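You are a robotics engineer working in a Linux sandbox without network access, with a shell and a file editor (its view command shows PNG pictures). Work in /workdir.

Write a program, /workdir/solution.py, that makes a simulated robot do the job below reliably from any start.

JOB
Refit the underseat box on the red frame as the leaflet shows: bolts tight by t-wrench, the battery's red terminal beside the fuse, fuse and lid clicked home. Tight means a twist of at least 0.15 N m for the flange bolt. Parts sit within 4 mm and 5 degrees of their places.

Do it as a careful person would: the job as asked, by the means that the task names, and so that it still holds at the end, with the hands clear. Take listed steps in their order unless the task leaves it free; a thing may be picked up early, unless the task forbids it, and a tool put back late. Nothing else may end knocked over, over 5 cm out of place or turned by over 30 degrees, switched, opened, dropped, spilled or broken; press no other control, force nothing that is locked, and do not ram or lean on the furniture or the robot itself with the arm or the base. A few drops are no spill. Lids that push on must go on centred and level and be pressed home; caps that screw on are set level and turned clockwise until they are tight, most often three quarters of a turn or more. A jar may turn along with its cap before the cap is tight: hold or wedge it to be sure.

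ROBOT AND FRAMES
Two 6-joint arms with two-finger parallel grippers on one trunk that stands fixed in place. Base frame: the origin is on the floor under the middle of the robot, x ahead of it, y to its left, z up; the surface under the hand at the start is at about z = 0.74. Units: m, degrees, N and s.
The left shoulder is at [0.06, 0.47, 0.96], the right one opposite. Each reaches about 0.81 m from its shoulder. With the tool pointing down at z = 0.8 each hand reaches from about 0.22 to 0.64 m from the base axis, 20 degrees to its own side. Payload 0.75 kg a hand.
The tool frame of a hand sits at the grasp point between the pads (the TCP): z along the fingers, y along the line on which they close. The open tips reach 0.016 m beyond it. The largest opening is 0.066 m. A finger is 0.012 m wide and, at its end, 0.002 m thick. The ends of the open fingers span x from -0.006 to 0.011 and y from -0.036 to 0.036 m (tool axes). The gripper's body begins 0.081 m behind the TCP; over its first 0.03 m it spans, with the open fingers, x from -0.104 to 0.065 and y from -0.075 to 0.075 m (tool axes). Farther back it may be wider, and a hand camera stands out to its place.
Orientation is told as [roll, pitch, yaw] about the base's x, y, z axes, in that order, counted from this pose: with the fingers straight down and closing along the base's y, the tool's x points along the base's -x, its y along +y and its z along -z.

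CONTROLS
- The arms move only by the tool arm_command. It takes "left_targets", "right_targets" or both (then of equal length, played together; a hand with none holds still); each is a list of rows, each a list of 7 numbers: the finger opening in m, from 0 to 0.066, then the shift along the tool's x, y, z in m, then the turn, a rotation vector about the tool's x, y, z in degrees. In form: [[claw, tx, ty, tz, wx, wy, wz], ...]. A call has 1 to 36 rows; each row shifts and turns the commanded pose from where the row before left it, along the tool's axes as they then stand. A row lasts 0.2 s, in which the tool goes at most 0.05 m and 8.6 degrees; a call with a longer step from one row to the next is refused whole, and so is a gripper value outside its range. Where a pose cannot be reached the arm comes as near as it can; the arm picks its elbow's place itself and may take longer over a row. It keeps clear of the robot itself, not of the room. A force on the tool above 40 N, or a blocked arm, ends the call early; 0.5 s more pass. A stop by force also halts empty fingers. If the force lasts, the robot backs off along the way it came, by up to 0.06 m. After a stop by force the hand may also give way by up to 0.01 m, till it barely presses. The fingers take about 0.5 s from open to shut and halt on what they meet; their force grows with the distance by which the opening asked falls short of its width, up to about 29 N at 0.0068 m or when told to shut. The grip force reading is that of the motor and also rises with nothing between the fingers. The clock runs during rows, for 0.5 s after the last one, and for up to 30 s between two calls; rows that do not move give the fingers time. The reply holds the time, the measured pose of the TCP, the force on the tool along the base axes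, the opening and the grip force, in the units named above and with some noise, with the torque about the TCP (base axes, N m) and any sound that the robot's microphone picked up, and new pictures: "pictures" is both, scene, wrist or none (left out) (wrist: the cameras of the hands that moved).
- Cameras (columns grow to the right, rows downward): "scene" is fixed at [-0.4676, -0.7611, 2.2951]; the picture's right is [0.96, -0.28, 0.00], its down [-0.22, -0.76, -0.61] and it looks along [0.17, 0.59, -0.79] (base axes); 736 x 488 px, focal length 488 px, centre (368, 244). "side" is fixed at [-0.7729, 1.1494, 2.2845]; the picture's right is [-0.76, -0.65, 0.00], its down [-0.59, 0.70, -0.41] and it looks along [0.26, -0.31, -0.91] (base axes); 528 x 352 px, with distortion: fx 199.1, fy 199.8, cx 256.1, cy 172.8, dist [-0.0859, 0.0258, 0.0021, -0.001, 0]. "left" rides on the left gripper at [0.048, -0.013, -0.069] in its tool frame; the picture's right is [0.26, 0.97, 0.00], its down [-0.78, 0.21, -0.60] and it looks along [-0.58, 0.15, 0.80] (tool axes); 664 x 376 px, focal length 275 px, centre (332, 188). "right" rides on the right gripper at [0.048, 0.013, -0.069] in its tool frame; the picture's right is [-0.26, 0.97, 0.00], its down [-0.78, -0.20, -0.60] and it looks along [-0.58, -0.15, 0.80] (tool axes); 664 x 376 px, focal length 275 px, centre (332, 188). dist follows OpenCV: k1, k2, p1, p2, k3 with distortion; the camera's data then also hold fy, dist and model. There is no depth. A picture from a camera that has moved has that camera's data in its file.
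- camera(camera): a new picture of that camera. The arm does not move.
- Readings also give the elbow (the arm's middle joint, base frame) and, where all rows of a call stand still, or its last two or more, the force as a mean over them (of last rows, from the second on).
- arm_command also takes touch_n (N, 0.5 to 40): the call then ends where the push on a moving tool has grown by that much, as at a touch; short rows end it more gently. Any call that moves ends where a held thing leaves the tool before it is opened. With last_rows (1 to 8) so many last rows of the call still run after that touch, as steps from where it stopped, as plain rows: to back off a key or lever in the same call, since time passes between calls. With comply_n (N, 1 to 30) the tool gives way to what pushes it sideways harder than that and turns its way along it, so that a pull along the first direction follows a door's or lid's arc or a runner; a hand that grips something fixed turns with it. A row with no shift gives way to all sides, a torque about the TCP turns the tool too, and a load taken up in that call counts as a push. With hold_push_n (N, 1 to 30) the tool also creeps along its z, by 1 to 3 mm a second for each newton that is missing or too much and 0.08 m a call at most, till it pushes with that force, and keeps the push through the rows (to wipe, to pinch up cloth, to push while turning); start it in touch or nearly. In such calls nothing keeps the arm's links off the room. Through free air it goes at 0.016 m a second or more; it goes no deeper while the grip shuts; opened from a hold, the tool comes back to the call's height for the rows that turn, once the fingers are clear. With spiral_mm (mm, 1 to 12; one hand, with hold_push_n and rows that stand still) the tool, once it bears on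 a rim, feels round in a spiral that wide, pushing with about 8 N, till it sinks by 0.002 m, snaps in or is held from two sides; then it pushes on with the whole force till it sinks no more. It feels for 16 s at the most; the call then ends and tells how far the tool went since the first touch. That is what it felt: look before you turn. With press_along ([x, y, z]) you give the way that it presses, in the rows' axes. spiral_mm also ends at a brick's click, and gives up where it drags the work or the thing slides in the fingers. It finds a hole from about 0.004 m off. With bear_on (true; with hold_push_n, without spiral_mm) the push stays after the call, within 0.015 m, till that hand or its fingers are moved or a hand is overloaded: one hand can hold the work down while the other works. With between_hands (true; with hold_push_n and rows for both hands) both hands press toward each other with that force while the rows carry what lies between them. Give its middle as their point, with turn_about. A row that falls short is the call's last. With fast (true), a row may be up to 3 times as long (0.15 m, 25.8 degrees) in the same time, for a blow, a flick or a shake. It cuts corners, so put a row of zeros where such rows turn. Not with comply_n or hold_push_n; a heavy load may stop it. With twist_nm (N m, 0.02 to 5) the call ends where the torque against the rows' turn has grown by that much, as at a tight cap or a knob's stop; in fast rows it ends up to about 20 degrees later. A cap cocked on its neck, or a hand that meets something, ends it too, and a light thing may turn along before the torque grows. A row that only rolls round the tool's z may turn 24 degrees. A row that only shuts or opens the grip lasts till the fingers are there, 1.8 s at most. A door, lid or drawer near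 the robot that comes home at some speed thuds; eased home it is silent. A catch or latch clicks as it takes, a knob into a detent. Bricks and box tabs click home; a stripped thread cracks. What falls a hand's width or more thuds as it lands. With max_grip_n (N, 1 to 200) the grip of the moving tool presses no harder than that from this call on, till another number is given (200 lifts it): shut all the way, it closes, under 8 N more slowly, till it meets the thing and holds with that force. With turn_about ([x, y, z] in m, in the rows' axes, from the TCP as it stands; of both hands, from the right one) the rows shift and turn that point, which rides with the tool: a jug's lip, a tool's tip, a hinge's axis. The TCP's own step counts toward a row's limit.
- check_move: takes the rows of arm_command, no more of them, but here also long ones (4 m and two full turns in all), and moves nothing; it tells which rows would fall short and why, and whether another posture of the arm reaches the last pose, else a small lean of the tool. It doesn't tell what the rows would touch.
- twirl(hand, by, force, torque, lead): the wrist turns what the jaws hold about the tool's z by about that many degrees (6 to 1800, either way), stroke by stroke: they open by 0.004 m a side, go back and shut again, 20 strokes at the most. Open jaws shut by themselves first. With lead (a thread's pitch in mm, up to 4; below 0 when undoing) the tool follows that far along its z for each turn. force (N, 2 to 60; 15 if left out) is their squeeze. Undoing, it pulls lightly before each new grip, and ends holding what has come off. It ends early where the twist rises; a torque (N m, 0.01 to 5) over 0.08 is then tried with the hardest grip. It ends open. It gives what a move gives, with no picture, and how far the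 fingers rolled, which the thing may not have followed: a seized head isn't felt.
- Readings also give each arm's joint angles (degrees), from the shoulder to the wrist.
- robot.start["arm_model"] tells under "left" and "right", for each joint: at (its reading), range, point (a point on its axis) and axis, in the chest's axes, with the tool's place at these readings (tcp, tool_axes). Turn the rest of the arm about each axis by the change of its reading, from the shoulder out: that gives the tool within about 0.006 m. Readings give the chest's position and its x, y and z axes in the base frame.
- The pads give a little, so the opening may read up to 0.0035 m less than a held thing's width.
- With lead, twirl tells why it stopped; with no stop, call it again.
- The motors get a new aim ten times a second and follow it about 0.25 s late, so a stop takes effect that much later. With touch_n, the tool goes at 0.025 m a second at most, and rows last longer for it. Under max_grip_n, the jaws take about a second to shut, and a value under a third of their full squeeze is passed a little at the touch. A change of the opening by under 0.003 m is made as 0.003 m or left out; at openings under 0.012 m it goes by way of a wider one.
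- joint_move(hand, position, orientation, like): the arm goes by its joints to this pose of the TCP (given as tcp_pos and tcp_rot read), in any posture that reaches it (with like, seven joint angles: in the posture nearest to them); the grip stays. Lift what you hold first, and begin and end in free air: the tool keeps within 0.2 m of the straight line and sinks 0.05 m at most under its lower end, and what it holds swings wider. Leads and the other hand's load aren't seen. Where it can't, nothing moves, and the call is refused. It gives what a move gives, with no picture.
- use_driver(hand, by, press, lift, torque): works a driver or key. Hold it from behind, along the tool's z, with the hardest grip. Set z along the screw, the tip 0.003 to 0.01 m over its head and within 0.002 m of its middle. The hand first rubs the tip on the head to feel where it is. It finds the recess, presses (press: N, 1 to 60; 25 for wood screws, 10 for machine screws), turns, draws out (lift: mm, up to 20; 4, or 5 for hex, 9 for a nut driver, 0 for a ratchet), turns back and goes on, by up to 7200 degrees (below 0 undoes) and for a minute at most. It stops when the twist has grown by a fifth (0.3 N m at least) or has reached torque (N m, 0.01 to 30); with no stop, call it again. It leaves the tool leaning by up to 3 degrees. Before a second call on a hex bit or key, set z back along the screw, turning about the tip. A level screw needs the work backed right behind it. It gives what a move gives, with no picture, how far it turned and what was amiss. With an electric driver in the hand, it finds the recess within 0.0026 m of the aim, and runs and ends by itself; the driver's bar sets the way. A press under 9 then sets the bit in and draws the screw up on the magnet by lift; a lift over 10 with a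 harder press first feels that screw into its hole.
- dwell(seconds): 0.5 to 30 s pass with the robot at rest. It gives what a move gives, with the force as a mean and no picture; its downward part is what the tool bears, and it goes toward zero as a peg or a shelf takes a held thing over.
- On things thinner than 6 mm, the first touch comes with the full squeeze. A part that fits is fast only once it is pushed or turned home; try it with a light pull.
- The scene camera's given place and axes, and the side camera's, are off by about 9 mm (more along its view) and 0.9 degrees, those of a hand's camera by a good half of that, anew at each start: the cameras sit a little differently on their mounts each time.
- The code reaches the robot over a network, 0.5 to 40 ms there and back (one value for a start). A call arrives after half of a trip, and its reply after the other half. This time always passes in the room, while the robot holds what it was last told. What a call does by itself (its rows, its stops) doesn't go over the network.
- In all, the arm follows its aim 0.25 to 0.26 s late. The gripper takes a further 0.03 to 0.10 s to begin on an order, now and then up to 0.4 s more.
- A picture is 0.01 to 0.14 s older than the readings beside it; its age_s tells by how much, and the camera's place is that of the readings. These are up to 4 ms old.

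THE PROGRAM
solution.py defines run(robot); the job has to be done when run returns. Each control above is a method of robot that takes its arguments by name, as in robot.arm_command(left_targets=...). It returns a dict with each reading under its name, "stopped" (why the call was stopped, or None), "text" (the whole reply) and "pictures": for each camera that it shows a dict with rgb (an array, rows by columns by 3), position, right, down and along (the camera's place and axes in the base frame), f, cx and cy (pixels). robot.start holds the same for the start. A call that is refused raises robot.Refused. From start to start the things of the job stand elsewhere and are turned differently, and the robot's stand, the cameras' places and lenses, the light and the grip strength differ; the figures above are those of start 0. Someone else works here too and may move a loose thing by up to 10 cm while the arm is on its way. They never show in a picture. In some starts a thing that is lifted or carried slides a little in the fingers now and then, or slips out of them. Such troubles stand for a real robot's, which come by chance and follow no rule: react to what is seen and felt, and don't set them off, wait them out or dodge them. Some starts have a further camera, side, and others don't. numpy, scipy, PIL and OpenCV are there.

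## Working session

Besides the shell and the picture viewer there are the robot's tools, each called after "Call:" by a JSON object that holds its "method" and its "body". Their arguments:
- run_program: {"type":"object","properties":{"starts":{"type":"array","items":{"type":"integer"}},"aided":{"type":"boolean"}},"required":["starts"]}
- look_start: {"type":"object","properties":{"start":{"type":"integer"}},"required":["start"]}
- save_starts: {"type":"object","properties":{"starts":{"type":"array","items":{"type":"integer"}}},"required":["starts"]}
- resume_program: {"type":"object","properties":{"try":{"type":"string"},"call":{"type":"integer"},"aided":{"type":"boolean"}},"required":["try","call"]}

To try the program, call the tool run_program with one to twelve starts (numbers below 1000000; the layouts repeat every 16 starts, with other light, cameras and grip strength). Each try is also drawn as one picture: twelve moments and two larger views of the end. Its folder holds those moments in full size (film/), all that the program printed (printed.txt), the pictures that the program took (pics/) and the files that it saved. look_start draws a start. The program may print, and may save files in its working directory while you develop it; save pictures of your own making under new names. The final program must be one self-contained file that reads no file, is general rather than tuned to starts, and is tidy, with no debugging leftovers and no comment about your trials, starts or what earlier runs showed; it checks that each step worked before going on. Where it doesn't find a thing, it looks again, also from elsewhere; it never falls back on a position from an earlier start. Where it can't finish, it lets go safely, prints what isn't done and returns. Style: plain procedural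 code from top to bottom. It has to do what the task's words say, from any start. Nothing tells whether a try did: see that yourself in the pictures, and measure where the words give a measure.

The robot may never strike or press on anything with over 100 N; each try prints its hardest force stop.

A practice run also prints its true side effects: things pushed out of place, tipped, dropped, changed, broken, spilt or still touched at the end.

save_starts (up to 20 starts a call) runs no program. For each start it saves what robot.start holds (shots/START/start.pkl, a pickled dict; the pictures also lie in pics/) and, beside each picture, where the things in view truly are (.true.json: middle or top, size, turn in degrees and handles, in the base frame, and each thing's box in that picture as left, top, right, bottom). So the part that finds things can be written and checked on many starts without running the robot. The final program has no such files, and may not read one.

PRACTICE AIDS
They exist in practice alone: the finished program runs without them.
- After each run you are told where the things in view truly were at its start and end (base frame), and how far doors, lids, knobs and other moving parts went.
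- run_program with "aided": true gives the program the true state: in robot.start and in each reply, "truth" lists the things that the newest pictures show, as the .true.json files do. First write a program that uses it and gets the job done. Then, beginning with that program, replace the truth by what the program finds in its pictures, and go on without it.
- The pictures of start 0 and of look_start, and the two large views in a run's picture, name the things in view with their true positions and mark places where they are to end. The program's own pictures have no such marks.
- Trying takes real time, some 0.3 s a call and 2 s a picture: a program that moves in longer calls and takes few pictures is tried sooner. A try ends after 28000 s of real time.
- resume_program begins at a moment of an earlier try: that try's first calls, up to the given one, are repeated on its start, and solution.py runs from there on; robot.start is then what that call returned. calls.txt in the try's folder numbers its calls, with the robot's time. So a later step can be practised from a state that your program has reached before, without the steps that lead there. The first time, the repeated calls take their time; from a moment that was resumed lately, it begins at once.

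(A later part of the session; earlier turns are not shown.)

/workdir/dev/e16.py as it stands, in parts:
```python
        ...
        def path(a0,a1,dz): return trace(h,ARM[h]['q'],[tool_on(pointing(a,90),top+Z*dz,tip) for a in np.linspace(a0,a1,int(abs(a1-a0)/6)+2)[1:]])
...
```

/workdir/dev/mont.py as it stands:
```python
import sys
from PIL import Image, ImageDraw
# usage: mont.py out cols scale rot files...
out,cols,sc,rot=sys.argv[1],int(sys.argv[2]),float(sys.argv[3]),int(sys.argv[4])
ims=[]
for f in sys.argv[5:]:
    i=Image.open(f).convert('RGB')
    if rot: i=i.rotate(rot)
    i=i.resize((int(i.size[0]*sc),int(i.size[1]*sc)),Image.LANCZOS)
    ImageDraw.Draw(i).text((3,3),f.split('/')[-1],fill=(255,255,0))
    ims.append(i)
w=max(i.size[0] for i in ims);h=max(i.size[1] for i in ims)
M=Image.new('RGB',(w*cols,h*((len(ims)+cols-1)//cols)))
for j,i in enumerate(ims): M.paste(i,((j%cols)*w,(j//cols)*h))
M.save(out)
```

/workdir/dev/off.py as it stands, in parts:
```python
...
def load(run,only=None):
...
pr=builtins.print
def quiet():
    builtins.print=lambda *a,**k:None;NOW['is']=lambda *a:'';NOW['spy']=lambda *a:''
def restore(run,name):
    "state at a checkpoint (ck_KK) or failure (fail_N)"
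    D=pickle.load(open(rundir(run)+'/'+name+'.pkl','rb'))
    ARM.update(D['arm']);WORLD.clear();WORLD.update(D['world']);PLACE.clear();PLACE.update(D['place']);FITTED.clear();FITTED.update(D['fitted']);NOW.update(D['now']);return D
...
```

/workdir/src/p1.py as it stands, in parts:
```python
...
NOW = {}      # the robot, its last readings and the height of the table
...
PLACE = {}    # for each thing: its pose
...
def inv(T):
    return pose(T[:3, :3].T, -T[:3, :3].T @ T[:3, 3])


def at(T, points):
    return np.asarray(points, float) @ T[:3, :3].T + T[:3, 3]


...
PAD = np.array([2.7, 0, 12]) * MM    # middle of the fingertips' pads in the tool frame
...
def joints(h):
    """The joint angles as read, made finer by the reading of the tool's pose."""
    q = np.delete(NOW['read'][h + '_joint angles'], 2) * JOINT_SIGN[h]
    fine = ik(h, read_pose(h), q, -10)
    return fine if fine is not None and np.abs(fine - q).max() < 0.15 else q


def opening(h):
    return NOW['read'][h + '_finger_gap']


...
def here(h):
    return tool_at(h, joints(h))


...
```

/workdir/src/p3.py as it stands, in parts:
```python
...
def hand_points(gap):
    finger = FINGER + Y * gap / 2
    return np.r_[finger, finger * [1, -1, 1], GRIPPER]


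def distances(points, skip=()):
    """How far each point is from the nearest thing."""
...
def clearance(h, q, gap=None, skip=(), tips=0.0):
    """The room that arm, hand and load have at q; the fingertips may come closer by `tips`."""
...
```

Call:
{"method": "run_program", "body": {"starts": [91,93,107,109,123,125], "aided": true}}

```text
start 91: the program ran to its end; ended at 457 s after 200 calls; force stops 0; side effects: none; picture: runs/074_start91/film.png
truly, at the start (base frame, m): underseat box middle [0.428, -0.434, 0.795], turned 88.0 degrees; slim battery middle [0.635, 0.206, 0.787], turned 61.0 degrees; flange bolt middle [0.427, 0.347, 0.746], turned -48.0 degrees; flange bolt middle [0.36, 0.284, 0.755], turned -17.0 degrees; flange bolt middle [0.461, 0.221, 0.747], turned -127.0 degrees; flange bolt middle [0.46, 0.188, 0.747], turned 104.0 degrees; fuse block middle [0.307, 0.36, 0.748], turned -142.0 degrees; battery lid middle [0.583, 0.337, 0.749], turned -90.0 degrees; short t-wrench middle [0.395, 0.44, 0.83], turned 0.0 degrees
truly, at the end (base frame, m): underseat box middle [0.496, -0.05, 0.809], turned -90.0 degrees; slim battery middle [0.635, 0.206, 0.787], turned 61.0 degrees; flange bolt middle [0.36, 0.284, 0.755], turned -17.0 degrees; flange bolt middle [0.461, 0.221, 0.747], turned -127.0 degrees; fuse block middle [0.307, 0.36, 0.748], turned -142.0 degrees; battery lid middle [0.583, 0.337, 0.749], turned -90.0 degrees; short t-wrench middle [0.395, 0.44, 0.83], turned 0.0 degrees; lid middle [0.243, -0.761, 1.121], turned 177.0 degrees; spray can middle [0.243, -0.761, 1.037], turned 177.0 degrees; coolant bottle middle [0.383, -0.756, 1.059], turned 176.0 degrees; lid middle [0.383, -0.756, 1.163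], turned 176.0 degrees; motor oil bottle middle [0.094, -0.755, 1.059], turned -180.0 degrees; lid middle [0.094, -0.755, 1.163], turned -180.0 degrees; motor oil bottle middle [-0.044, -0.755, 1.059], turned 177.0 degrees; lid middle [-0.044, -0.755, 1.163], turned 177.0 degrees
Not done: lining up the box, starting bolt 1, starting bolt 2, starting bolt 3, starting bolt 4, tightening bolt 1, tightening bolt 2, tightening bolt 3, tightening bolt 4, the wrench back in its stand, the battery, the fuse, the lid
RESULT t 457.1 cpu 102 calls 200 pics 79 troubles []

start 93: the program ran to its end; ended at 488 s after 207 calls; force stops 0; side effects: none; picture: runs/074_start93/film.png
truly, at the start (base frame, m): underseat box middle [0.468, -0.344, 0.795], turned -19.0 degrees; slim battery middle [0.606, 0.329, 0.787], turned -71.0 degrees; flange bolt middle [0.403, 0.461, 0.755], turned 101.0 degrees; flange bolt middle [0.423, 0.368, 0.749], turned -1.0 degrees; flange bolt middle [0.493, 0.35, 0.747], turned -136.0 degrees; flange bolt middle [0.397, 0.283, 0.747], turned -118.0 degrees; fuse block middle [0.518, 0.188, 0.758], turned 119.0 degrees; battery lid middle [0.597, 0.517, 0.749], turned 160.0 degrees; short t-wrench middle [0.395, 0.54, 0.83], turned 0.0 degrees
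truly, at the end (base frame, m): underseat box middle [0.496, 0.05, 0.809], turned -90.0 degrees; slim battery middle [0.606, 0.329, 0.787], turned -71.0 degrees; flange bolt middle [0.403, 0.461, 0.755], turned 101.0 degrees; flange bolt middle [0.397, 0.283, 0.747], turned -118.0 degrees; fuse block middle [0.278, 0.158, 0.748], turned -106.0 degrees; battery lid middle [0.597, 0.517, 0.749], turned 160.0 degrees; lid middle [0.243, -0.661, 1.121], turned 177.0 degrees; spray can middle [0.243, -0.661, 1.037], turned 177.0 degrees; coolant bottle middle [0.382, -0.657, 1.059], turned 176.0 degrees; lid middle [0.382, -0.657, 1.163], turned 176.0 degrees; short t-wrench middle [0.395, 0.54, 0.83], turned 0.0 degrees; motor oil bottle middle [0.094, -0.655, 1.059], turned -180.0 degrees; lid middle [0.094, -0.655, 1.163], turned -180.0 degrees; motor oil bottle middle [-0.044, -0.655, 1.059], turned 177.0 degrees; lid middle [-0.044, -0.655, 1.163], turned 177.0 degrees
Not done: lining up the box, starting bolt 1, starting bolt 2, starting bolt 3, starting bolt 4, tightening bolt 1, tightening bolt 2, tightening bolt 3, tightening bolt 4, the wrench back in its stand, the battery, the fuse, the lid
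RESULT t 487.8 cpu 110 calls 207 pics 80 troubles []

start 107: the program ran to its end; ended at 514 s after 218 calls; force stops 0; side effects: none; picture: runs/074_start107/film.png
truly, at the start (base frame, m): underseat box middle [0.427, -0.434, 0.795], turned 88.0 degrees; slim battery middle [0.636, 0.206, 0.787], turned 61.0 degrees; flange bolt middle [0.428, 0.347, 0.746], turned -48.0 degrees; flange bolt middle [0.361, 0.284, 0.755], turned -17.0 degrees; flange bolt middle [0.461, 0.221, 0.747], turned -127.0 degrees; flange bolt middle [0.46, 0.188, 0.747], turned 104.0 degrees; fuse block middle [0.307, 0.359, 0.748], turned -142.0 degrees; battery lid middle [0.583, 0.336, 0.749], turned -90.0 degrees; short t-wrench middle [0.395, 0.44, 0.83], turned 0.0 degrees
truly, at the end (base frame, m): underseat box middle [0.496, -0.05, 0.809], turned -90.0 degrees; slim battery middle [0.636, 0.206, 0.787], turned 61.0 degrees; fuse block middle [0.307, 0.359, 0.748], turned -142.0 degrees; battery lid middle [0.583, 0.336, 0.749], turned -90.0 degrees; short t-wrench middle [0.395, 0.44, 0.83], turned 0.0 degrees; lid middle [0.243, -0.761, 1.121], turned 177.0 degrees; spray can middle [0.243, -0.761, 1.037], turned 177.0 degrees; coolant bottle middle [0.382, -0.757, 1.059], turned 176.0 degrees; lid middle [0.382, -0.757, 1.163], turned 176.0 degrees; motor oil bottle middle [0.094, -0.755, 1.059], turned -180.0 degrees
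Not done: lining up the box, starting bolt 1, starting bolt 2, starting bolt 3, starting bolt 4, tightening bolt 1, tightening bolt 2, tightening bolt 3, tightening bolt 4, the wrench back in its stand, the battery, the fuse, the lid
RESULT t 514.2 cpu 116 calls 218 pics 85 troubles []

start 109: the program ran to its end; ended at 487 s after 212 calls; force stops 0; side effects: none; picture: runs/074_start109/film.png
truly, at the start (base frame, m): underseat box middle [0.468, -0.344, 0.795], turned -19.0 degrees; slim battery middle [0.606, 0.33, 0.787], turned -71.0 degrees; flange bolt middle [0.403, 0.462, 0.755], turned 101.0 degrees; flange bolt middle [0.423, 0.368, 0.749], turned -1.0 degrees; flange bolt middle [0.493, 0.35, 0.747], turned -136.0 degrees; flange bolt middle [0.397, 0.283, 0.747], turned -118.0 degrees; fuse block middle [0.518, 0.189, 0.758], turned 119.0 degrees; battery lid middle [0.597, 0.517, 0.749], turned 160.0 degrees; short t-wrench middle [0.395, 0.54, 0.83], turned 0.0 degrees; leaflet middle [0.814, 0.333, 0.873], turned -93.0 degrees
truly, at the end (base frame, m): underseat box middle [0.496, 0.05, 0.809], turned -90.0 degrees; slim battery middle [0.606, 0.33, 0.787], turned -71.0 degrees; fuse block middle [0.277, 0.152, 0.748], turned -117.0 degrees; battery lid middle [0.597, 0.517, 0.749], turned 160.0 degrees; spray can middle [0.243, -0.661, 1.037], turned 177.0 degrees; coolant bottle middle [0.383, -0.656, 1.059], turned 176.0 degrees; short t-wrench middle [0.395, 0.54, 0.83], turned 0.0 degrees; motor oil bottle middle [0.094, -0.655, 1.059], turned -180.0 degrees; motor oil bottle middle [-0.044, -0.655, 1.059], turned 177.0 degrees
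Not done: lining up the box, starting bolt 1, starting bolt 2, starting bolt 3, starting bolt 4, tightening bolt 1, tightening bolt 2, tightening bolt 3, tightening bolt 4, the wrench back in its stand, the battery, the fuse, the lid
RESULT t 487.1 cpu 116 calls 212 pics 82 troubles []

start 123: the program ran to its end; ended at 436 s after 196 calls; force stops 0; side effects: none; picture: runs/074_start123/film.png
truly, at the start (base frame, m): underseat box middle [0.428, -0.434, 0.795], turned 88.0 degrees; slim battery middle [0.635, 0.206, 0.787], turned 61.0 degrees; flange bolt middle [0.427, 0.347, 0.746], turned -48.0 degrees; flange bolt middle [0.36, 0.284, 0.755], turned -17.0 degrees; flange bolt middle [0.461, 0.221, 0.747], turned -127.0 degrees; flange bolt middle [0.46, 0.188, 0.747], turned 104.0 degrees; fuse block middle [0.307, 0.36, 0.748], turned -142.0 degrees; battery lid middle [0.583, 0.337, 0.749], turned -90.0 degrees; short t-wrench middle [0.395, 0.44, 0.83], turned 0.0 degrees
truly, at the end (base frame, m): underseat box middle [0.496, -0.05, 0.809], turned -90.0 degrees; slim battery middle [0.635, 0.206, 0.787], turned 61.0 degrees; flange bolt middle [0.461, 0.221, 0.747], turned -127.0 degrees; fuse block middle [0.307, 0.36, 0.748], turned -142.0 degrees; battery lid middle [0.583, 0.337, 0.749], turned -90.0 degrees; short t-wrench middle [0.395, 0.44, 0.83], turned 0.0 degrees; lid middle [0.243, -0.761, 1.121], turned 177.0 degrees; spray can middle [0.243, -0.761, 1.037], turned 177.0 degrees; coolant bottle middle [0.383, -0.756, 1.059], turned 176.0 degrees; lid middle [0.383, -0.756, 1.163], turned 176.0 degrees; motor oil bottle middle [0.094, -0.755, 1.059], turned -180.0 degrees; lid middle [0.094, -0.755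, 1.163], turned -180.0 degrees; motor oil bottle middle [-0.044, -0.755, 1.059], turned 177.0 degrees; lid middle [-0.044, -0.755, 1.163], turned 177.0 degrees
Not done: lining up the box, starting bolt 1, starting bolt 2, starting bolt 3, starting bolt 4, tightening bolt 1, tightening bolt 2, tightening bolt 3, tightening bolt 4, the wrench back in its stand, the battery, the fuse, the lid
RESULT t 435.9 cpu 98 calls 196 pics 77 troubles []

start 125: the program ran to its end; ended at 597 s after 243 calls; force stops 0; side effects: none; picture: runs/074_start125/film.png
truly, at the start (base frame, m): underseat box middle [0.468, -0.344, 0.795], turned -19.0 degrees; slim battery middle [0.606, 0.33, 0.787], turned -71.0 degrees; flange bolt middle [0.403, 0.462, 0.755], turned 101.0 degrees; flange bolt middle [0.423, 0.368, 0.749], turned -1.0 degrees; flange bolt middle [0.493, 0.35, 0.747], turned -136.0 degrees; flange bolt middle [0.397, 0.283, 0.747], turned -118.0 degrees; fuse block middle [0.518, 0.189, 0.758], turned 119.0 degrees; battery lid middle [0.597, 0.517, 0.749], turned 160.0 degrees; short t-wrench middle [0.395, 0.54, 0.83], turned 0.0 degrees
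truly, at the end (base frame, m): underseat box middle [0.496, 0.051, 0.809], turned -90.0 degrees; slim battery middle [0.606, 0.33, 0.787], turned -71.0 degrees; fuse block middle [0.286, 0.159, 0.748], turned -80.0 degrees; battery lid middle [0.597, 0.517, 0.749], turned 160.0 degrees; lid middle [0.243, -0.661, 1.121], turned 177.0 degrees; spray can middle [0.243, -0.661, 1.037], turned 177.0 degrees; coolant bottle middle [0.383, -0.656, 1.059], turned 176.0 degrees; lid middle [0.383, -0.656, 1.163], turned 176.0 degrees; short t-wrench middle [0.395, 0.54, 0.83], turned 0.0 degrees; motor oil bottle middle [0.094, -0.655, 1.059], turned -180.0 degrees; motor oil bottle middle [-0.044, -0.655, 1.059], turned 177.0 degrees
Not done: lining up the box, starting bolt 1, starting bolt 2, starting bolt 3, starting bolt 4, tightening bolt 1, tightening bolt 2, tightening bolt 3, tightening bolt 4, the wrench back in its stand, the battery, the fuse, the lid
RESULT t 597.1 cpu 134 calls 243 pics 96 troubles []
```

```bash
cd /workdir; for s in 91 107 123; do echo "=== $s"; sed -n '/== step 1/,$p' runs/074_start$s/debug.txt | cut -c1-180; done
```

```text
=== 91
== step 1 the box on the frame call 113 t 267.3 cpu 82 pics 52 19:34:50
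   ring [ 1.   0.4 -0.1] 0.31
   ring [-0.2  0.1 -0.4] 0.36
   see box [ 427.5 -434.   738.8] tilt 0.1 az 16.5 yaw 88.2 0.52 | TRUE off [-0.5  0.   1. ] yaw 88 tilt 0
   pre box right [ 528.3 -420.3  836.2] tilt 175.4 az 173.0 yaw -97.4 [-0.1  1.   0. ] 0.54 | TRUE off [-0.7  1.   1.1] yaw 88 tilt 0
   settle True 1 [-0.6  0.2  0.3] [-0.1  0.4  0.1]
   settle False 2 [1.1 0.1 0.3] [ 0.1 -0.5 -0.1]
   hold box [-18.   -4.1   1.2] tilt 10.9 az 12.8 yaw -0.1 0.41 0.0034 tilt 11 | TRUE off [0.6 0.2 3.7] yaw 88 tilt 11
   hold box [-18.2  -2.3   1.7] tilt 11.7 az 9.8 yaw 0.6 0.43 0.0038 tilt 16 | TRUE off [0.3 0.3 3.9] yaw -88 tilt 16
   settle True 1 [-1.3  0.6  2.1] [-0.   0.1  0.2]
   box at 0.135 [ -5.9  -1.3 138.4] tilt 2.9 az -1.6 yaw 0.7 strain 12.36958151168276
   hold box [-0.  -0.7 -0.6] tilt 0.3 az 92.3 yaw 0.3 0.46 0.004 tilt 3 | TRUE off [0.2 0.1 4. ] yaw -89 tilt 3
   settle True 1 [-0.   0.2  3. ] [ 0.3 -0.1 -0.1]
   box at 0.122 [ -0.4   0.1 125. ] tilt 0.3 az -23.9 yaw -0.1 strain 12.532022141933721
   hold box [ 0.9 -0.4 -1. ] tilt 0.3 az 146.1 yaw 0.1 0.45 0.004 tilt 0 | TRUE off [-0.3  0.1  2.2] yaw -90 tilt 0
   settle False 4 [ 1.2  1.2 -0.5] [-1.2  0.9 -0.6]
   box at 0.075 [-0.1  0.4 74.5] tilt 1.4 az 143.3 yaw -0.6 strain 12.685606931113824
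   hold box [ 0.4 -0.2 -0.5] tilt 0.2 az 147.8 yaw -0.2 0.42 0.004 tilt 2 | TRUE off [-0.1 -0.4  1.8] yaw -90 tilt 1
   settle False 4 [2.4 1.7 1. ] [-1.2  0.7 -0.9]
   box at 0.045 [-0.6  1.8 46. ] tilt 1.4 az 149.1 yaw -0.9 strain 12.70727568685475
   box at 0.025 [ 3.2  0.5 21.1] tilt 2.9 az 148.9 yaw -0.3 [-1.6, -3.3, -7.5]
   box at 0.006 [ 4.4 -0.4  5.4] tilt 3.0 az 149.6 yaw -0.7 [-3.4, -3.4, -4.3]
   box [495.6 -49.  753.1] tilt 0.4 az 12.5 yaw -90.2 0.53 | TRUE off [0.  1.1 1.3] yaw -90 tilt 0
== step 2 lining up the box call 197 t 451.2 cpu 102 pics 79 19:36:29
== step -1 end call 197 t 451.2 cpu 102 pics 79 19:36:29
Not done: lining up the box, starting bolt 1, starting bolt 2, starting bolt 3, starting bolt 4, tightening bolt 1, tightening bolt 2, tightening bolt 3, tightening bolt 4, the wre
RESULT t 457.1 cpu 102 calls 200 pics 79 troubles []
=== 107
== step 1 the box on the frame call 127 t 308.8 cpu 97 pics 58 19:35:21
   ring [ 0.4  0.2 -0.5] 0.27
   ring [ 1.1 -0.5 -1.2] 0.35
   see box [ 427.1 -434.3  739.6] tilt 0.0 az 136.7 yaw 87.9 0.49 | TRUE off [ 0.1 -0.3  1.8] yaw 88 tilt 0
   pre box right [ 527.8 -421.2  837.1] tilt 175.5 az 172.5 yaw -97.7 [-0.8  0.7 -0.1] 0.51 | TRUE off [-1.2  0.7  1.7] yaw 88 tilt 0
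   settle True 2 [-0.3  0.1  0.4] [0.1 0.1 0.2]
   settle True 0 [ 0.2 -0.3 -0.4] [-0.1 -0.1  0.1]
   hold box [-15.7  -3.4   0.4] tilt 10.2 az 12.6 yaw 0.6 0.41 0.003 tilt 11 | TRUE off [ 0.8 -0.3  3.5] yaw 87 tilt 11
   hold box [-19.4  -2.6   0.8] tilt 12.1 az 8.8 yaw -0.0 0.41 0.0038 tilt 16 | TRUE off [-0.5  1.7  5. ] yaw -89 tilt 16
   settle True 1 [-0.1  1.3 -0.5] [0.3 0.  0.4]
   box at 0.135 [ -6.9  -0.  135.7] tilt 3.3 az -2.5 yaw 0.9 strain 12.36959679714576
   hold box [ 0.4 -1.  -1.2] tilt 0.5 az 111.9 yaw 0.5 0.41 0.0038 tilt 3 | TRUE off [-0.6  0.8  3.2] yaw -88 tilt 3
   settle True 3 [-0.1  0.3  0.1] [-0.1  0.1  0. ]
   box at 0.122 [ -0.2  -0.2 122.1] tilt 0.1 az 131.8 yaw 0.0 strain 12.567828951248963
   hold box [ 0.4 -0.2 -0.7] tilt 0.2 az 136.5 yaw 0.2 0.41 0.0038 tilt 0 | TRUE off [-0.   0.7  2.1] yaw -90 tilt 0
   settle False 4 [1.5 1.9 5.4] [-0.9  0.7 -1. ]
   box at 0.075 [-1.1  0.9 80.4] tilt 1.1 az 143.4 yaw -1.0 strain 12.719460113957133
   hold box [-0.2  0.1 -0.2] tilt 0.1 az 145.5 yaw 0.1 0.44 0.0038 tilt 1 | TRUE off [-0.   1.1  1.7] yaw -91 tilt 1
   settle False 4 [ 1.7  1.7 -0.1] [-1.7  1.1 -1.1]
   box at 0.045 [-0.2  0.7 44.9] tilt 2.0 az 145.3 yaw -1.1 strain 12.779467137703863
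   box at 0.025 [ 2.8  0.4 23.3] tilt 3.4 az 152.7 yaw -0.2 [-8.1, -11.9, -7.7]
   box at 0.006 [ 4.7 -0.4  3.5] tilt 3.6 az 148.0 yaw -1.0 [-10.5, -16.2, -7.2]
   box [495.  -49.3 752.9] tilt 0.3 az 12.1 yaw -90.3 0.56 | TRUE off [-0.7  0.7  1.1] yaw -90 tilt 0
== step 2 lining up the box call 215 t 507.8 cpu 116 pics 85 19:36:56
== step -1 end call 215 t 507.8 cpu 116 pics 85 19:36:56
Not done: lining up the box, starting bolt 1, starting bolt 2, starting bolt 3, starting bolt 4, tightening bolt 1, tightening bolt 2, tightening bolt 3, tightening bolt 4, the wre
RESULT t 514.2 cpu 116 calls 218 pics 85 troubles []
=== 123
== step 1 the box on the frame call 108 t 248.0 cpu 77 pics 50 19:34:33
   ring [ 0.9 -0.  -0. ] 0.34
   ring [ 0.3 -0.1 -0.5] 0.39
   see box [ 427.5 -434.   739.3] tilt 0.0 az -110.7 yaw 88.0 0.44 | TRUE off [-0.5 -0.1  1.5] yaw 88 tilt 0
   pre box right [ 528.2 -420.9  836.8] tilt 175.5 az 171.9 yaw -97.6 [-0.6  0.8 -0.1] 0.5 | TRUE off [-1.5  1.1  1.4] yaw 88 tilt 0
   settle False 4 [-1.   0.4 -0.8] [ 0.  -0.2  0.1]
   settle True 0 [-0.3  0.5 -0.5] [-0.   0.   0.1]
   hold box [-18.   -4.4  -0.5] tilt 10.4 az 15.5 yaw 0.6 0.41 0.0034 tilt 11 | TRUE off [-1.  -0.8  4.4] yaw 88 tilt 11
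   hold box [-16.1  -3.2   0.5] tilt 11.1 az 10.6 yaw 0.4 0.44 0.0038 tilt 15 | TRUE off [-0.1 -1.2  3.3] yaw -88 tilt 15
   settle True 3 [ 0.   0.5 -1.4] [-0.1  0.3  0.4]
   box at 0.135 [ -5.8  -0.1 134.9] tilt 2.8 az 1.7 yaw 0.9 strain 12.315473996919803
   hold box [ 0.3 -0.8 -1.7] tilt 0.5 az 127.7 yaw 0.4 0.44 0.0039 tilt 3 | TRUE off [-0.1 -0.1  3.1] yaw -88 tilt 3
   settle True 0 [ 1.   0.6 -1.5] [0.2 0.2 0.2]
   box at 0.122 [ -0.8   0.8 120.5] tilt 0.3 az 39.9 yaw 0.2 strain 12.470916952406284
   hold box [-0.4  0.5 -0.2] tilt 0.3 az -78.8 yaw 0.4 0.44 0.0039 tilt 0 | TRUE off [-0.7 -0.2  2.6] yaw -90 tilt 0
   settle False 4 [0.7 1.6 0.6] [-0.5  0.5 -0.2]
   box at 0.075 [-1.1  0.3 75.6] tilt 0.8 az 136.3 yaw -0.2 strain 12.565457011222481
   hold box [ 0.4  0.2 -0.2] tilt 0.1 az 151.8 yaw -0.2 0.46 0.0039 tilt 1 | TRUE off [ 0.2 -0.6  1.8] yaw -90 tilt 1
   settle False 4 [ 1.1  1.2 -2.3] [-1.1  0.7 -0.6]
   box at 0.045 [-0.2  0.4 42.7] tilt 1.3 az 148.2 yaw -0.6 strain 12.609156261325484
   box at 0.025 [ 0.4 -0.2 27.2] tilt 1.5 az 146.0 yaw -0.3 [-1.2, -1.9, -5.5]
   box at 0.006 [1.7 1.2 5. ] tilt 1.1 az 147.1 yaw -0.3 [-0.8, -2.1, -6.6]
   box [495.3 -49.6 753.6] tilt 0.1 az -0.2 yaw -90.2 0.5 | TRUE off [-0.5  0.4  1.8] yaw -90 tilt 0
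== step 2 lining up the box call 193 t 430.2 cpu 98 pics 77 19:36:18
== step -1 end call 193 t 430.2 cpu 98 pics 77 19:36:18
Not done: lining up the box, starting bolt 1, starting bolt 2, starting bolt 3, starting bolt 4, tightening bolt 1, tightening bolt 2, tightening bolt 3, tightening bolt 4, the wre
RESULT t 435.9 cpu 98 calls 196 pics 77 troubles []
```

```bash
cd /workdir; for s in 93 109 125; do echo "=== $s"; grep -E "fuse|settle" runs/074_start$s/debug.txt | head -14 | cut -c1-180; done; ls runs/073_start93/pics | grep png | sed -n 48,70p | tr '\n' ' '; sed -n 100,126p runs/073_start93/calls.txt | tr '\n' ';'
```

```text
=== 93
   speck fuse [520. 184. 749.] [509.2 202.3 757.2] tilt 86.6 az -60.2 yaw -75.8 0.85 | TRUE off [-0.4 -0.4  0.2] yaw 119 tilt 87
   see fuse [509.8 203.  757.3] tilt 91.0 az -59.9 yaw 85.7 0.9 | TRUE off [ 0.3  0.3 -1. ] yaw 119 tilt 87
   pre fuse left [519.2 179.4 768.6] tilt 151.3 az 65.9 yaw -83.8 [-0.3  0.3 -0.1] 0.36 | TRUE off [-0.4  0.3 -1.1] yaw 119 tilt 87
   settle True 3 [ 0.2 -0.2 -0.1] [-0.8  0.3  0.6]
   settle True 0 [-0.  -0.4  0.9] [ 0.1 -0.3 -0.2]
   put down fuse [272.3 150.1 747. ] tilt 87.0 az 60.0 yaw 60.0
   settle True 3 [-0.  -0.6  0.7] [-0.3  0.2  0.3]
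   settle True 0 [ 0.4 -0.7  0.4] [-0.2  0.   0.2]
   settle True 3 [-1.5 -0.6 -0.5] [0.  0.1 0.1]
   settle True 0 [ 0.2  0.6 -0.2] [ 0.1  0.1 -0. ]
   settle True 0 [ 0.5 -1.1 -1.4] [-0.2 -0.2  0.1]
   settle True 0 [ 0.6 -1.  -1.2] [-0.3  0.1 -0.1]
Not done: lining up the box, starting bolt 1, starting bolt 2, starting bolt 3, starting bolt 4, tightening bolt 1, tightening bolt 2, tightening bolt 3, tightening bolt 4, the wre
=== 109
   speck fuse [522. 184. 749.] [508.4 202.8 757.2] tilt 87.2 az -60.4 yaw -81.0 0.86 | TRUE off [-1.2 -1.   0.1] yaw 119 tilt 87
   see fuse [509.  203.1 757.1] tilt 87.7 az -60.8 yaw -51.3 0.91 | TRUE off [-0.7 -0.7 -0.3] yaw 119 tilt 87
   pre fuse left [518.1 180.1 769.9] tilt 154.3 az 62.0 yaw -85.7 [ 0.2  0.1 -0.2] 0.37 | TRUE off [-0.7 -0.7 -0.4] yaw 119 tilt 87
   settle True 4 [ 0.1 -0.3  0.4] [-0.7 -0.   0.7]
   settle True 1 [0.1 0.5 0.8] [ 0.  -0.1  0.1]
   put down fuse [272.6 143.1 747. ] tilt 87.0 az 60.0 yaw 60.0
   settle True 2 [-0.2 -0.4 -0.2] [ 0.  -0.3 -0.1]
   settle True 0 [-0.7 -0.1 -0. ] [-0.   0.2  0.1]
   settle True 2 [0.3 0.  2.8] [ 0.4 -0.1 -0.2]
   settle True 0 [ 0.6 -1.  -0.2] [-0.1 -0.  -0.1]
   settle True 0 [-0.  -0.1 -0.1] [ 0.2  0.2 -0.1]
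   settle True 2 [ 1.5 -0.3  0.7] [-0.1 -0.1 -0. ]
Not done: lining up the box, starting bolt 1, starting bolt 2, starting bolt 3, starting bolt 4, tightening bolt 1, tightening bolt 2, tightening bolt 3, tightening bolt 4, the wre
=== 125
   speck fuse [522. 186. 749.] [509.8 203.3 756.5] tilt 88.1 az -62.4 yaw -7.6 0.89 | TRUE off [-0.3 -0.7 -0.9] yaw 119 tilt 87
   see fuse [509.5 203.4 756.4] tilt 88.7 az -61.8 yaw -22.3 0.89 | TRUE off [-0.5 -0.6 -1.2] yaw 119 tilt 87
   pre fuse left [520.  180.  769.1] tilt 156.3 az 70.7 yaw -106.3 [-0.1  0.4 -0.1] 0.37 | TRUE off [-0.8 -0.3 -1.3] yaw 119 tilt 87
   settle False 4 [ 0.5 -1.1  1.3] [-0.1 -0.3 -0. ]
   settle False 2 [ 1.7 -1.6  8.8] [ 0.6 -0.4 -1. ]
   put down fuse [271.1 142.3 747. ] tilt 87.0 az 60.0 yaw 60.0
   settle True 1 [-0.2 -0.2  0.7] [0.1 0.4 0.3]
   settle True 1 [0.  0.  0.4] [-0.   0.3  0. ]
   settle True 1 [0.7 0.2 1.6] [ 0.2 -0.1 -0.1]
   settle True 0 [-0.1 -0.3  1.2] [ 0.1  0.  -0.1]
   settle True 0 [ 0.7  0.9 -1.3] [ 0.2  0.2 -0.2]
   settle True 0 [-0.6  0.2 -0.4] [ 0.3  0.2 -0. ]
Not done: lining up the box, starting bolt 1, starting bolt 2, starting bolt 3, starting bolt 4, tightening bolt 1, tightening bolt 2, tightening bolt 3, tightening bolt 4, the wre
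117_left.png 119_left.png 122_left.png 124_left.png 126_left.png 129_left.png 131_left.png 133_left.png 136_left.png 139_left.png 154_left.png 156_left.png 162_left.png 164_left.png 167_left.png 169_left.png 175_left.png 177_left.png 179_left.png 181_left.png 187_left.png 189_left.png 195_left.png 100 230.8 s camera;101 235.2 s arm_command;102 235.2 s camera;103 245.8 s arm_command;104 245.8 s camera;105 251.6 s arm_command;106 251.6 s camera;107 257.9 s arm_command;108 257.9 s camera;109 260.9 s arm_command;110 260.9 s camera;111 277.1 s arm_command;112 277.1 s camera;113 278.9 s arm_command;114 280.0 s arm_command;115 281.1 s arm_command;116 282.3 s arm_command;117 283.4 s arm_command;118 285.1 s arm_command;119 286.4 s arm_command;120 287.5 s arm_command;121 288.6 s arm_command;122 289.7 s arm_command;123 295.6 s arm_command;124 296.5 s arm_command;125 302.9 s arm_command;126 302.9 s camera;
```

```bash
cd /workdir; export OMP_NUM_THREADS=1; P=runs/073_start93/pics; python dev/mont.py tmp/a.png 2 0.9 0 $P/136_left.png $P/139_left.png $P/154_left.png $P/156_left.png $P/162_left.png $P/164_left.png; cat > tmp/t3.py <<'E'
import sys; sys.path.insert(0,'/workdir/dev')
from off import *
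quiet()
for run in ('074_start93','074_start125','074_start109'):
    V,L=load(run,lambda v: False)
    restore(run,'ck_01')
    for i,(c,kw,r) in enumerate(L):
        if 'left_tcp_pos' not in r: continue
        NOW['read']=r
        p=at(here('left'),PAD)
        if np.linalg.norm(p-[0.52,0.18,0.77])<0.03:
            pts=at(here('left'),hand_points(opening('left')));d=distances(pts,('fuse',));k=d.argmin()
            pr(run,i+1,c,'pad',(p*1000).round(1),'gap',opening('left'),'F',r['left_wrist_force'],'room %.1f'%(d[k]*1000),(hand_points(opening('left'))[k]*1000).round(),(at(inv(PLACE['frame']),pts[k])*1000).round(), 'all %.1f'%(1000*clearance('left',joints('left'),opening('left'),('fuse',))))
E
python tmp/t3.py; tail -30 dev/off.py
```

```text
074_start93 113 arm_command pad [521.4 183.2 795.6] gap 0.066 F [-6.9, 7.2, 1.0] room 6.9 [-20. -53. -29.] [-136.   67.  112.] all 6.9
074_start93 115 arm_command pad [520.1 182.  769.7] gap 0.034 F [0.9, -1.6, -0.3] room 5.5 [-32.  75. -81.] [-125.  -71.  109.] all 5.5
074_start93 116 arm_command pad [520.1 182.2 769. ] gap 0.034 F [-7.8, 7.7, -0.6] room 5.7 [-32.  75. -81.] [-125.  -71.  109.] all 5.7
074_start93 117 arm_command pad [520.4 180.6 768.5] gap 0.034 F [6.4, -6.9, -1.1] room 6.0 [-32.  75. -81.] [-124.  -71.  108.] all 6.0
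074_start93 118 arm_command pad [521.1 181.9 767.7] gap 0.034 F [6.5, -6.4, -1.4] room 6.4 [ 25. -75. -81.] [-71.  81. 116.] all 6.4
074_start93 119 arm_command pad [520.9 181.7 760.7] gap 0.034 F [6.3, -6.5, 0.1] room 0.3 [ 8. 19. 16.] [-130.    8.   10.] all 0.3
074_start93 120 arm_command pad [521.1 181.7 761.7] gap 0.0232 F [4.4, -3.2, 0.5] room 2.6 [ 8. 14. 16.] [-130.   13.   13.] all 2.6
074_start93 121 arm_command pad [520.9 181.3 791.8] gap 0.0232 F [9.7, -8.9, -1.8] room 12.7 [-13.  75. -81.] [-108.  -69.  123.] all 12.7
074_start125 151 arm_command pad [520.5 183.  791.7] gap 0.0339 F [-4.9, 3.6, -0.4] room 10.7 [-25. -42. -40.] [-126.   65.  110.] all 10.7
074_start125 153 arm_command pad [521.8 182.9 769.1] gap 0.0339 F [3.8, -2.7, 0.6] room 4.4 [  6. -75. -81.] [-73.  84. 114.] all 4.4
074_start125 154 arm_command pad [521.6 182.8 768.9] gap 0.0339 F [-6.9, 5.6, 1.7] room 4.2 [  6. -75. -81.] [-73.  84. 114.] all 4.2
074_start125 155 arm_command pad [521.4 182.1 768. ] gap 0.0342 F [-4.6, 5.2, 1.4] room 3.3 [  6. -75. -81.] [-72.  83. 113.] all 3.3
074_start125 156 arm_command pad [521.5 182.1 767.9] gap 0.0342 F [-0.6, 0.3, 1.5] room 3.2 [  6. -75. -81.] [-72.  83. 113.] all 3.2
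074_start125 157 arm_command pad [521.  181.4 767.7] gap 0.0342 F [4.9, -5.0, 0.6] room 3.8 [  6. -75. -81.] [-72.  83. 113.] all 3.8
074_start125 158 arm_command pad [521.8 181.1 767.2] gap 0.0345 F [-10.7, 7.7, 9.9] room 3.9 [  6. -75. -81.] [-71.  83. 112.] all 3.9
074_start125 159 arm_command pad [522.  180.9 767.3] gap 0.0342 F [-7.4, 5.9, 8.0] room 4.0 [  6. -75. -81.] [-70.  83. 112.] all 4.0
074_start125 160 arm_command pad [522.2 180.9 767.2] gap 0.0342 F [-12.3, 11.7, 9.2] room 4.3 [  6. -75. -81.] [-69.  83. 112.] all 4.3
074_start125 161 arm_command pad [521.6 177.2 769. ] gap 0.0231 F [2.1, -3.9, 11.8] room 6.1 [  6. -75. -81.] [-66.  82. 114.] all 6.1
074_start125 162 arm_command pad [517.4 184.4 781.2] gap 0.0231 F [-5.2, 4.6, -1.7] room 13.2 [ 25. -75. -81.] [-58.  76. 117.] all 13.2
074_start109 117 arm_command pad [519.5 181.8 794.2] gap 0.0661 F [-6.5, 6.8, 0.1] room 8.0 [-20. -54. -29.] [-136.   66.  110.] all 8.0
074_start109 119 arm_command pad [519.8 182.9 770. ] gap 0.0339 F [-5.2, 3.9, -0.4] room 4.4 [-32.  75. -81.] [-131.  -71.  110.] all 4.4
074_start109 120 arm_command pad [520.4 180.4 768.6] gap 0.0339 F [7.9, -8.1, -1.2] room 5.2 [-32.  75. -81.] [-130.  -70.  109.] all 5.2
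074_start109 121 arm_command pad [520.  181.1 769. ] gap 0.0339 F [-2.3, 1.1, -0.7] room 4.8 [-32.  75. -81.] [-130.  -71.  109.] all 4.8
074_start109 122 arm_command pad [519.9 181.3 769.1] gap 0.0339 F [-6.0, 5.0, 0.6] room 4.7 [-32.  75. -81.] [-130.  -71.  109.] all 4.7
074_start109 123 arm_command pad [520.6 181.9 769.3] gap 0.0339 F [-2.3, 2.3, -0.5] room 5.3 [-32.  75. -81.] [-130.  -70.  109.] all 5.3
074_start109 124 arm_command pad [520.5 183.2 761.9] gap 0.0339 F [0.4, -1.3, -0.3] room 1.6 [ 8. 19. 16.] [-131.    7.   12.] all 1.6
074_start109 125 arm_command pad [520.7 182.7 761.7] gap 0.0339 F [2.8, -3.3, -1.1] room 1.5 [ 8. 19. 16.] [-130.    8.   11.] all 1.5
074_start109 126 arm_command pad [520.7 182.1 762.7] gap 0.021 F [-1.2, -0.1, 0.8] room 3.9 [ 8. 12. 16.] [-130.   14.   14.] all 3.9
074_start109 127 arm_command pad [519.4 182.7 791.2] gap 0.021 F [-6.2, 4.9, -1.7] room 13.1 [  6.  75. -81.] [-97. -69. 117.] all 13.1
    return cv2.warpPerspective(v['rgb'],LENS@T[:3,:3].T@A,(W,H),flags=cv2.INTER_CUBIC|cv2.WARP_INVERSE_MAP)
def grid(im,res,step=0.01,c=(0,0),sg=(1,1)):
    im=im.copy();H,W=im.shape[:2]
    us=[[(int(round((k*step-c[ax])*sg[ax]/res+(N-1)/2)),k) for k in range(-200,200)] for ax,N in((0,W),(1,H))]
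    for ax,N in((0,W),(1,H)):
        us[ax]=[(u,k) for u,k in us[ax] if 0<=u<N]
        for u,k in us[ax]:
            if k%2==0: cv2.putText(im,str(int(round(k*step*1000))),(u-10,12) if ax==0 else (2,u+4),0,0.35,(0,255,255),1)
    for u,_ in us[0]:
        for w,_ in us[1]: im[w,u]=(0,255,0)
    return im
import builtins
pr=builtins.print
def quiet():
    builtins.print=lambda *a,**k:None;NOW['is']=lambda *a:'';NOW['spy']=lambda *a:''
def restore(run,name):
    "state at a checkpoint (ck_KK) or failure (fail_N)"
    D=pickle.load(open(rundir(run)+'/'+name+'.pkl','rb'))
    ARM.update(D['arm']);WORLD.clear();WORLD.update(D['world']);PLACE.clear();PLACE.update(D['place']);FITTED.clear();FITTED.update(D['fitted']);NOW.update(D['now']);return D
def topview(x=(0.15,0.8),y=(-0.7,0.7),res=0.001,extra=(),out='/workdir/tmp/a.png'):
    xs,ys=np.arange(x[1],x[0],-res),np.arange(y[1],y[0],-res);im=np.zeros((len(xs),len(ys),3),np.uint8)+30
    for name,bl in WORLD.items():
        for b in bl:
            from scipy.spatial import HalfspaceIntersection
            c=np.linalg.lstsq(b[:3,:3],(b[:3,3]-b[3:,3])/2,rcond=None)[0]
            P=HalfspaceIntersection(b*[1,1,1,-1],c).intersections
            uv=np.int32(np.c_[(y[1]-P[:,1])/res,(x[1]-P[:,0])/res]);cv2.polylines(im,[cv2.convexHull(uv)],True,(int(min(255,80+(P[:,2].max()-0.74)*1500)),200,200))
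    for P,col in extra:
        for p in P: cv2.circle(im,(int((y[1]-p[1])/res),int((x[1]-p[0])/res)),1,col,-1)
    cv2.imwrite(out,im[:,:,::-1])
```

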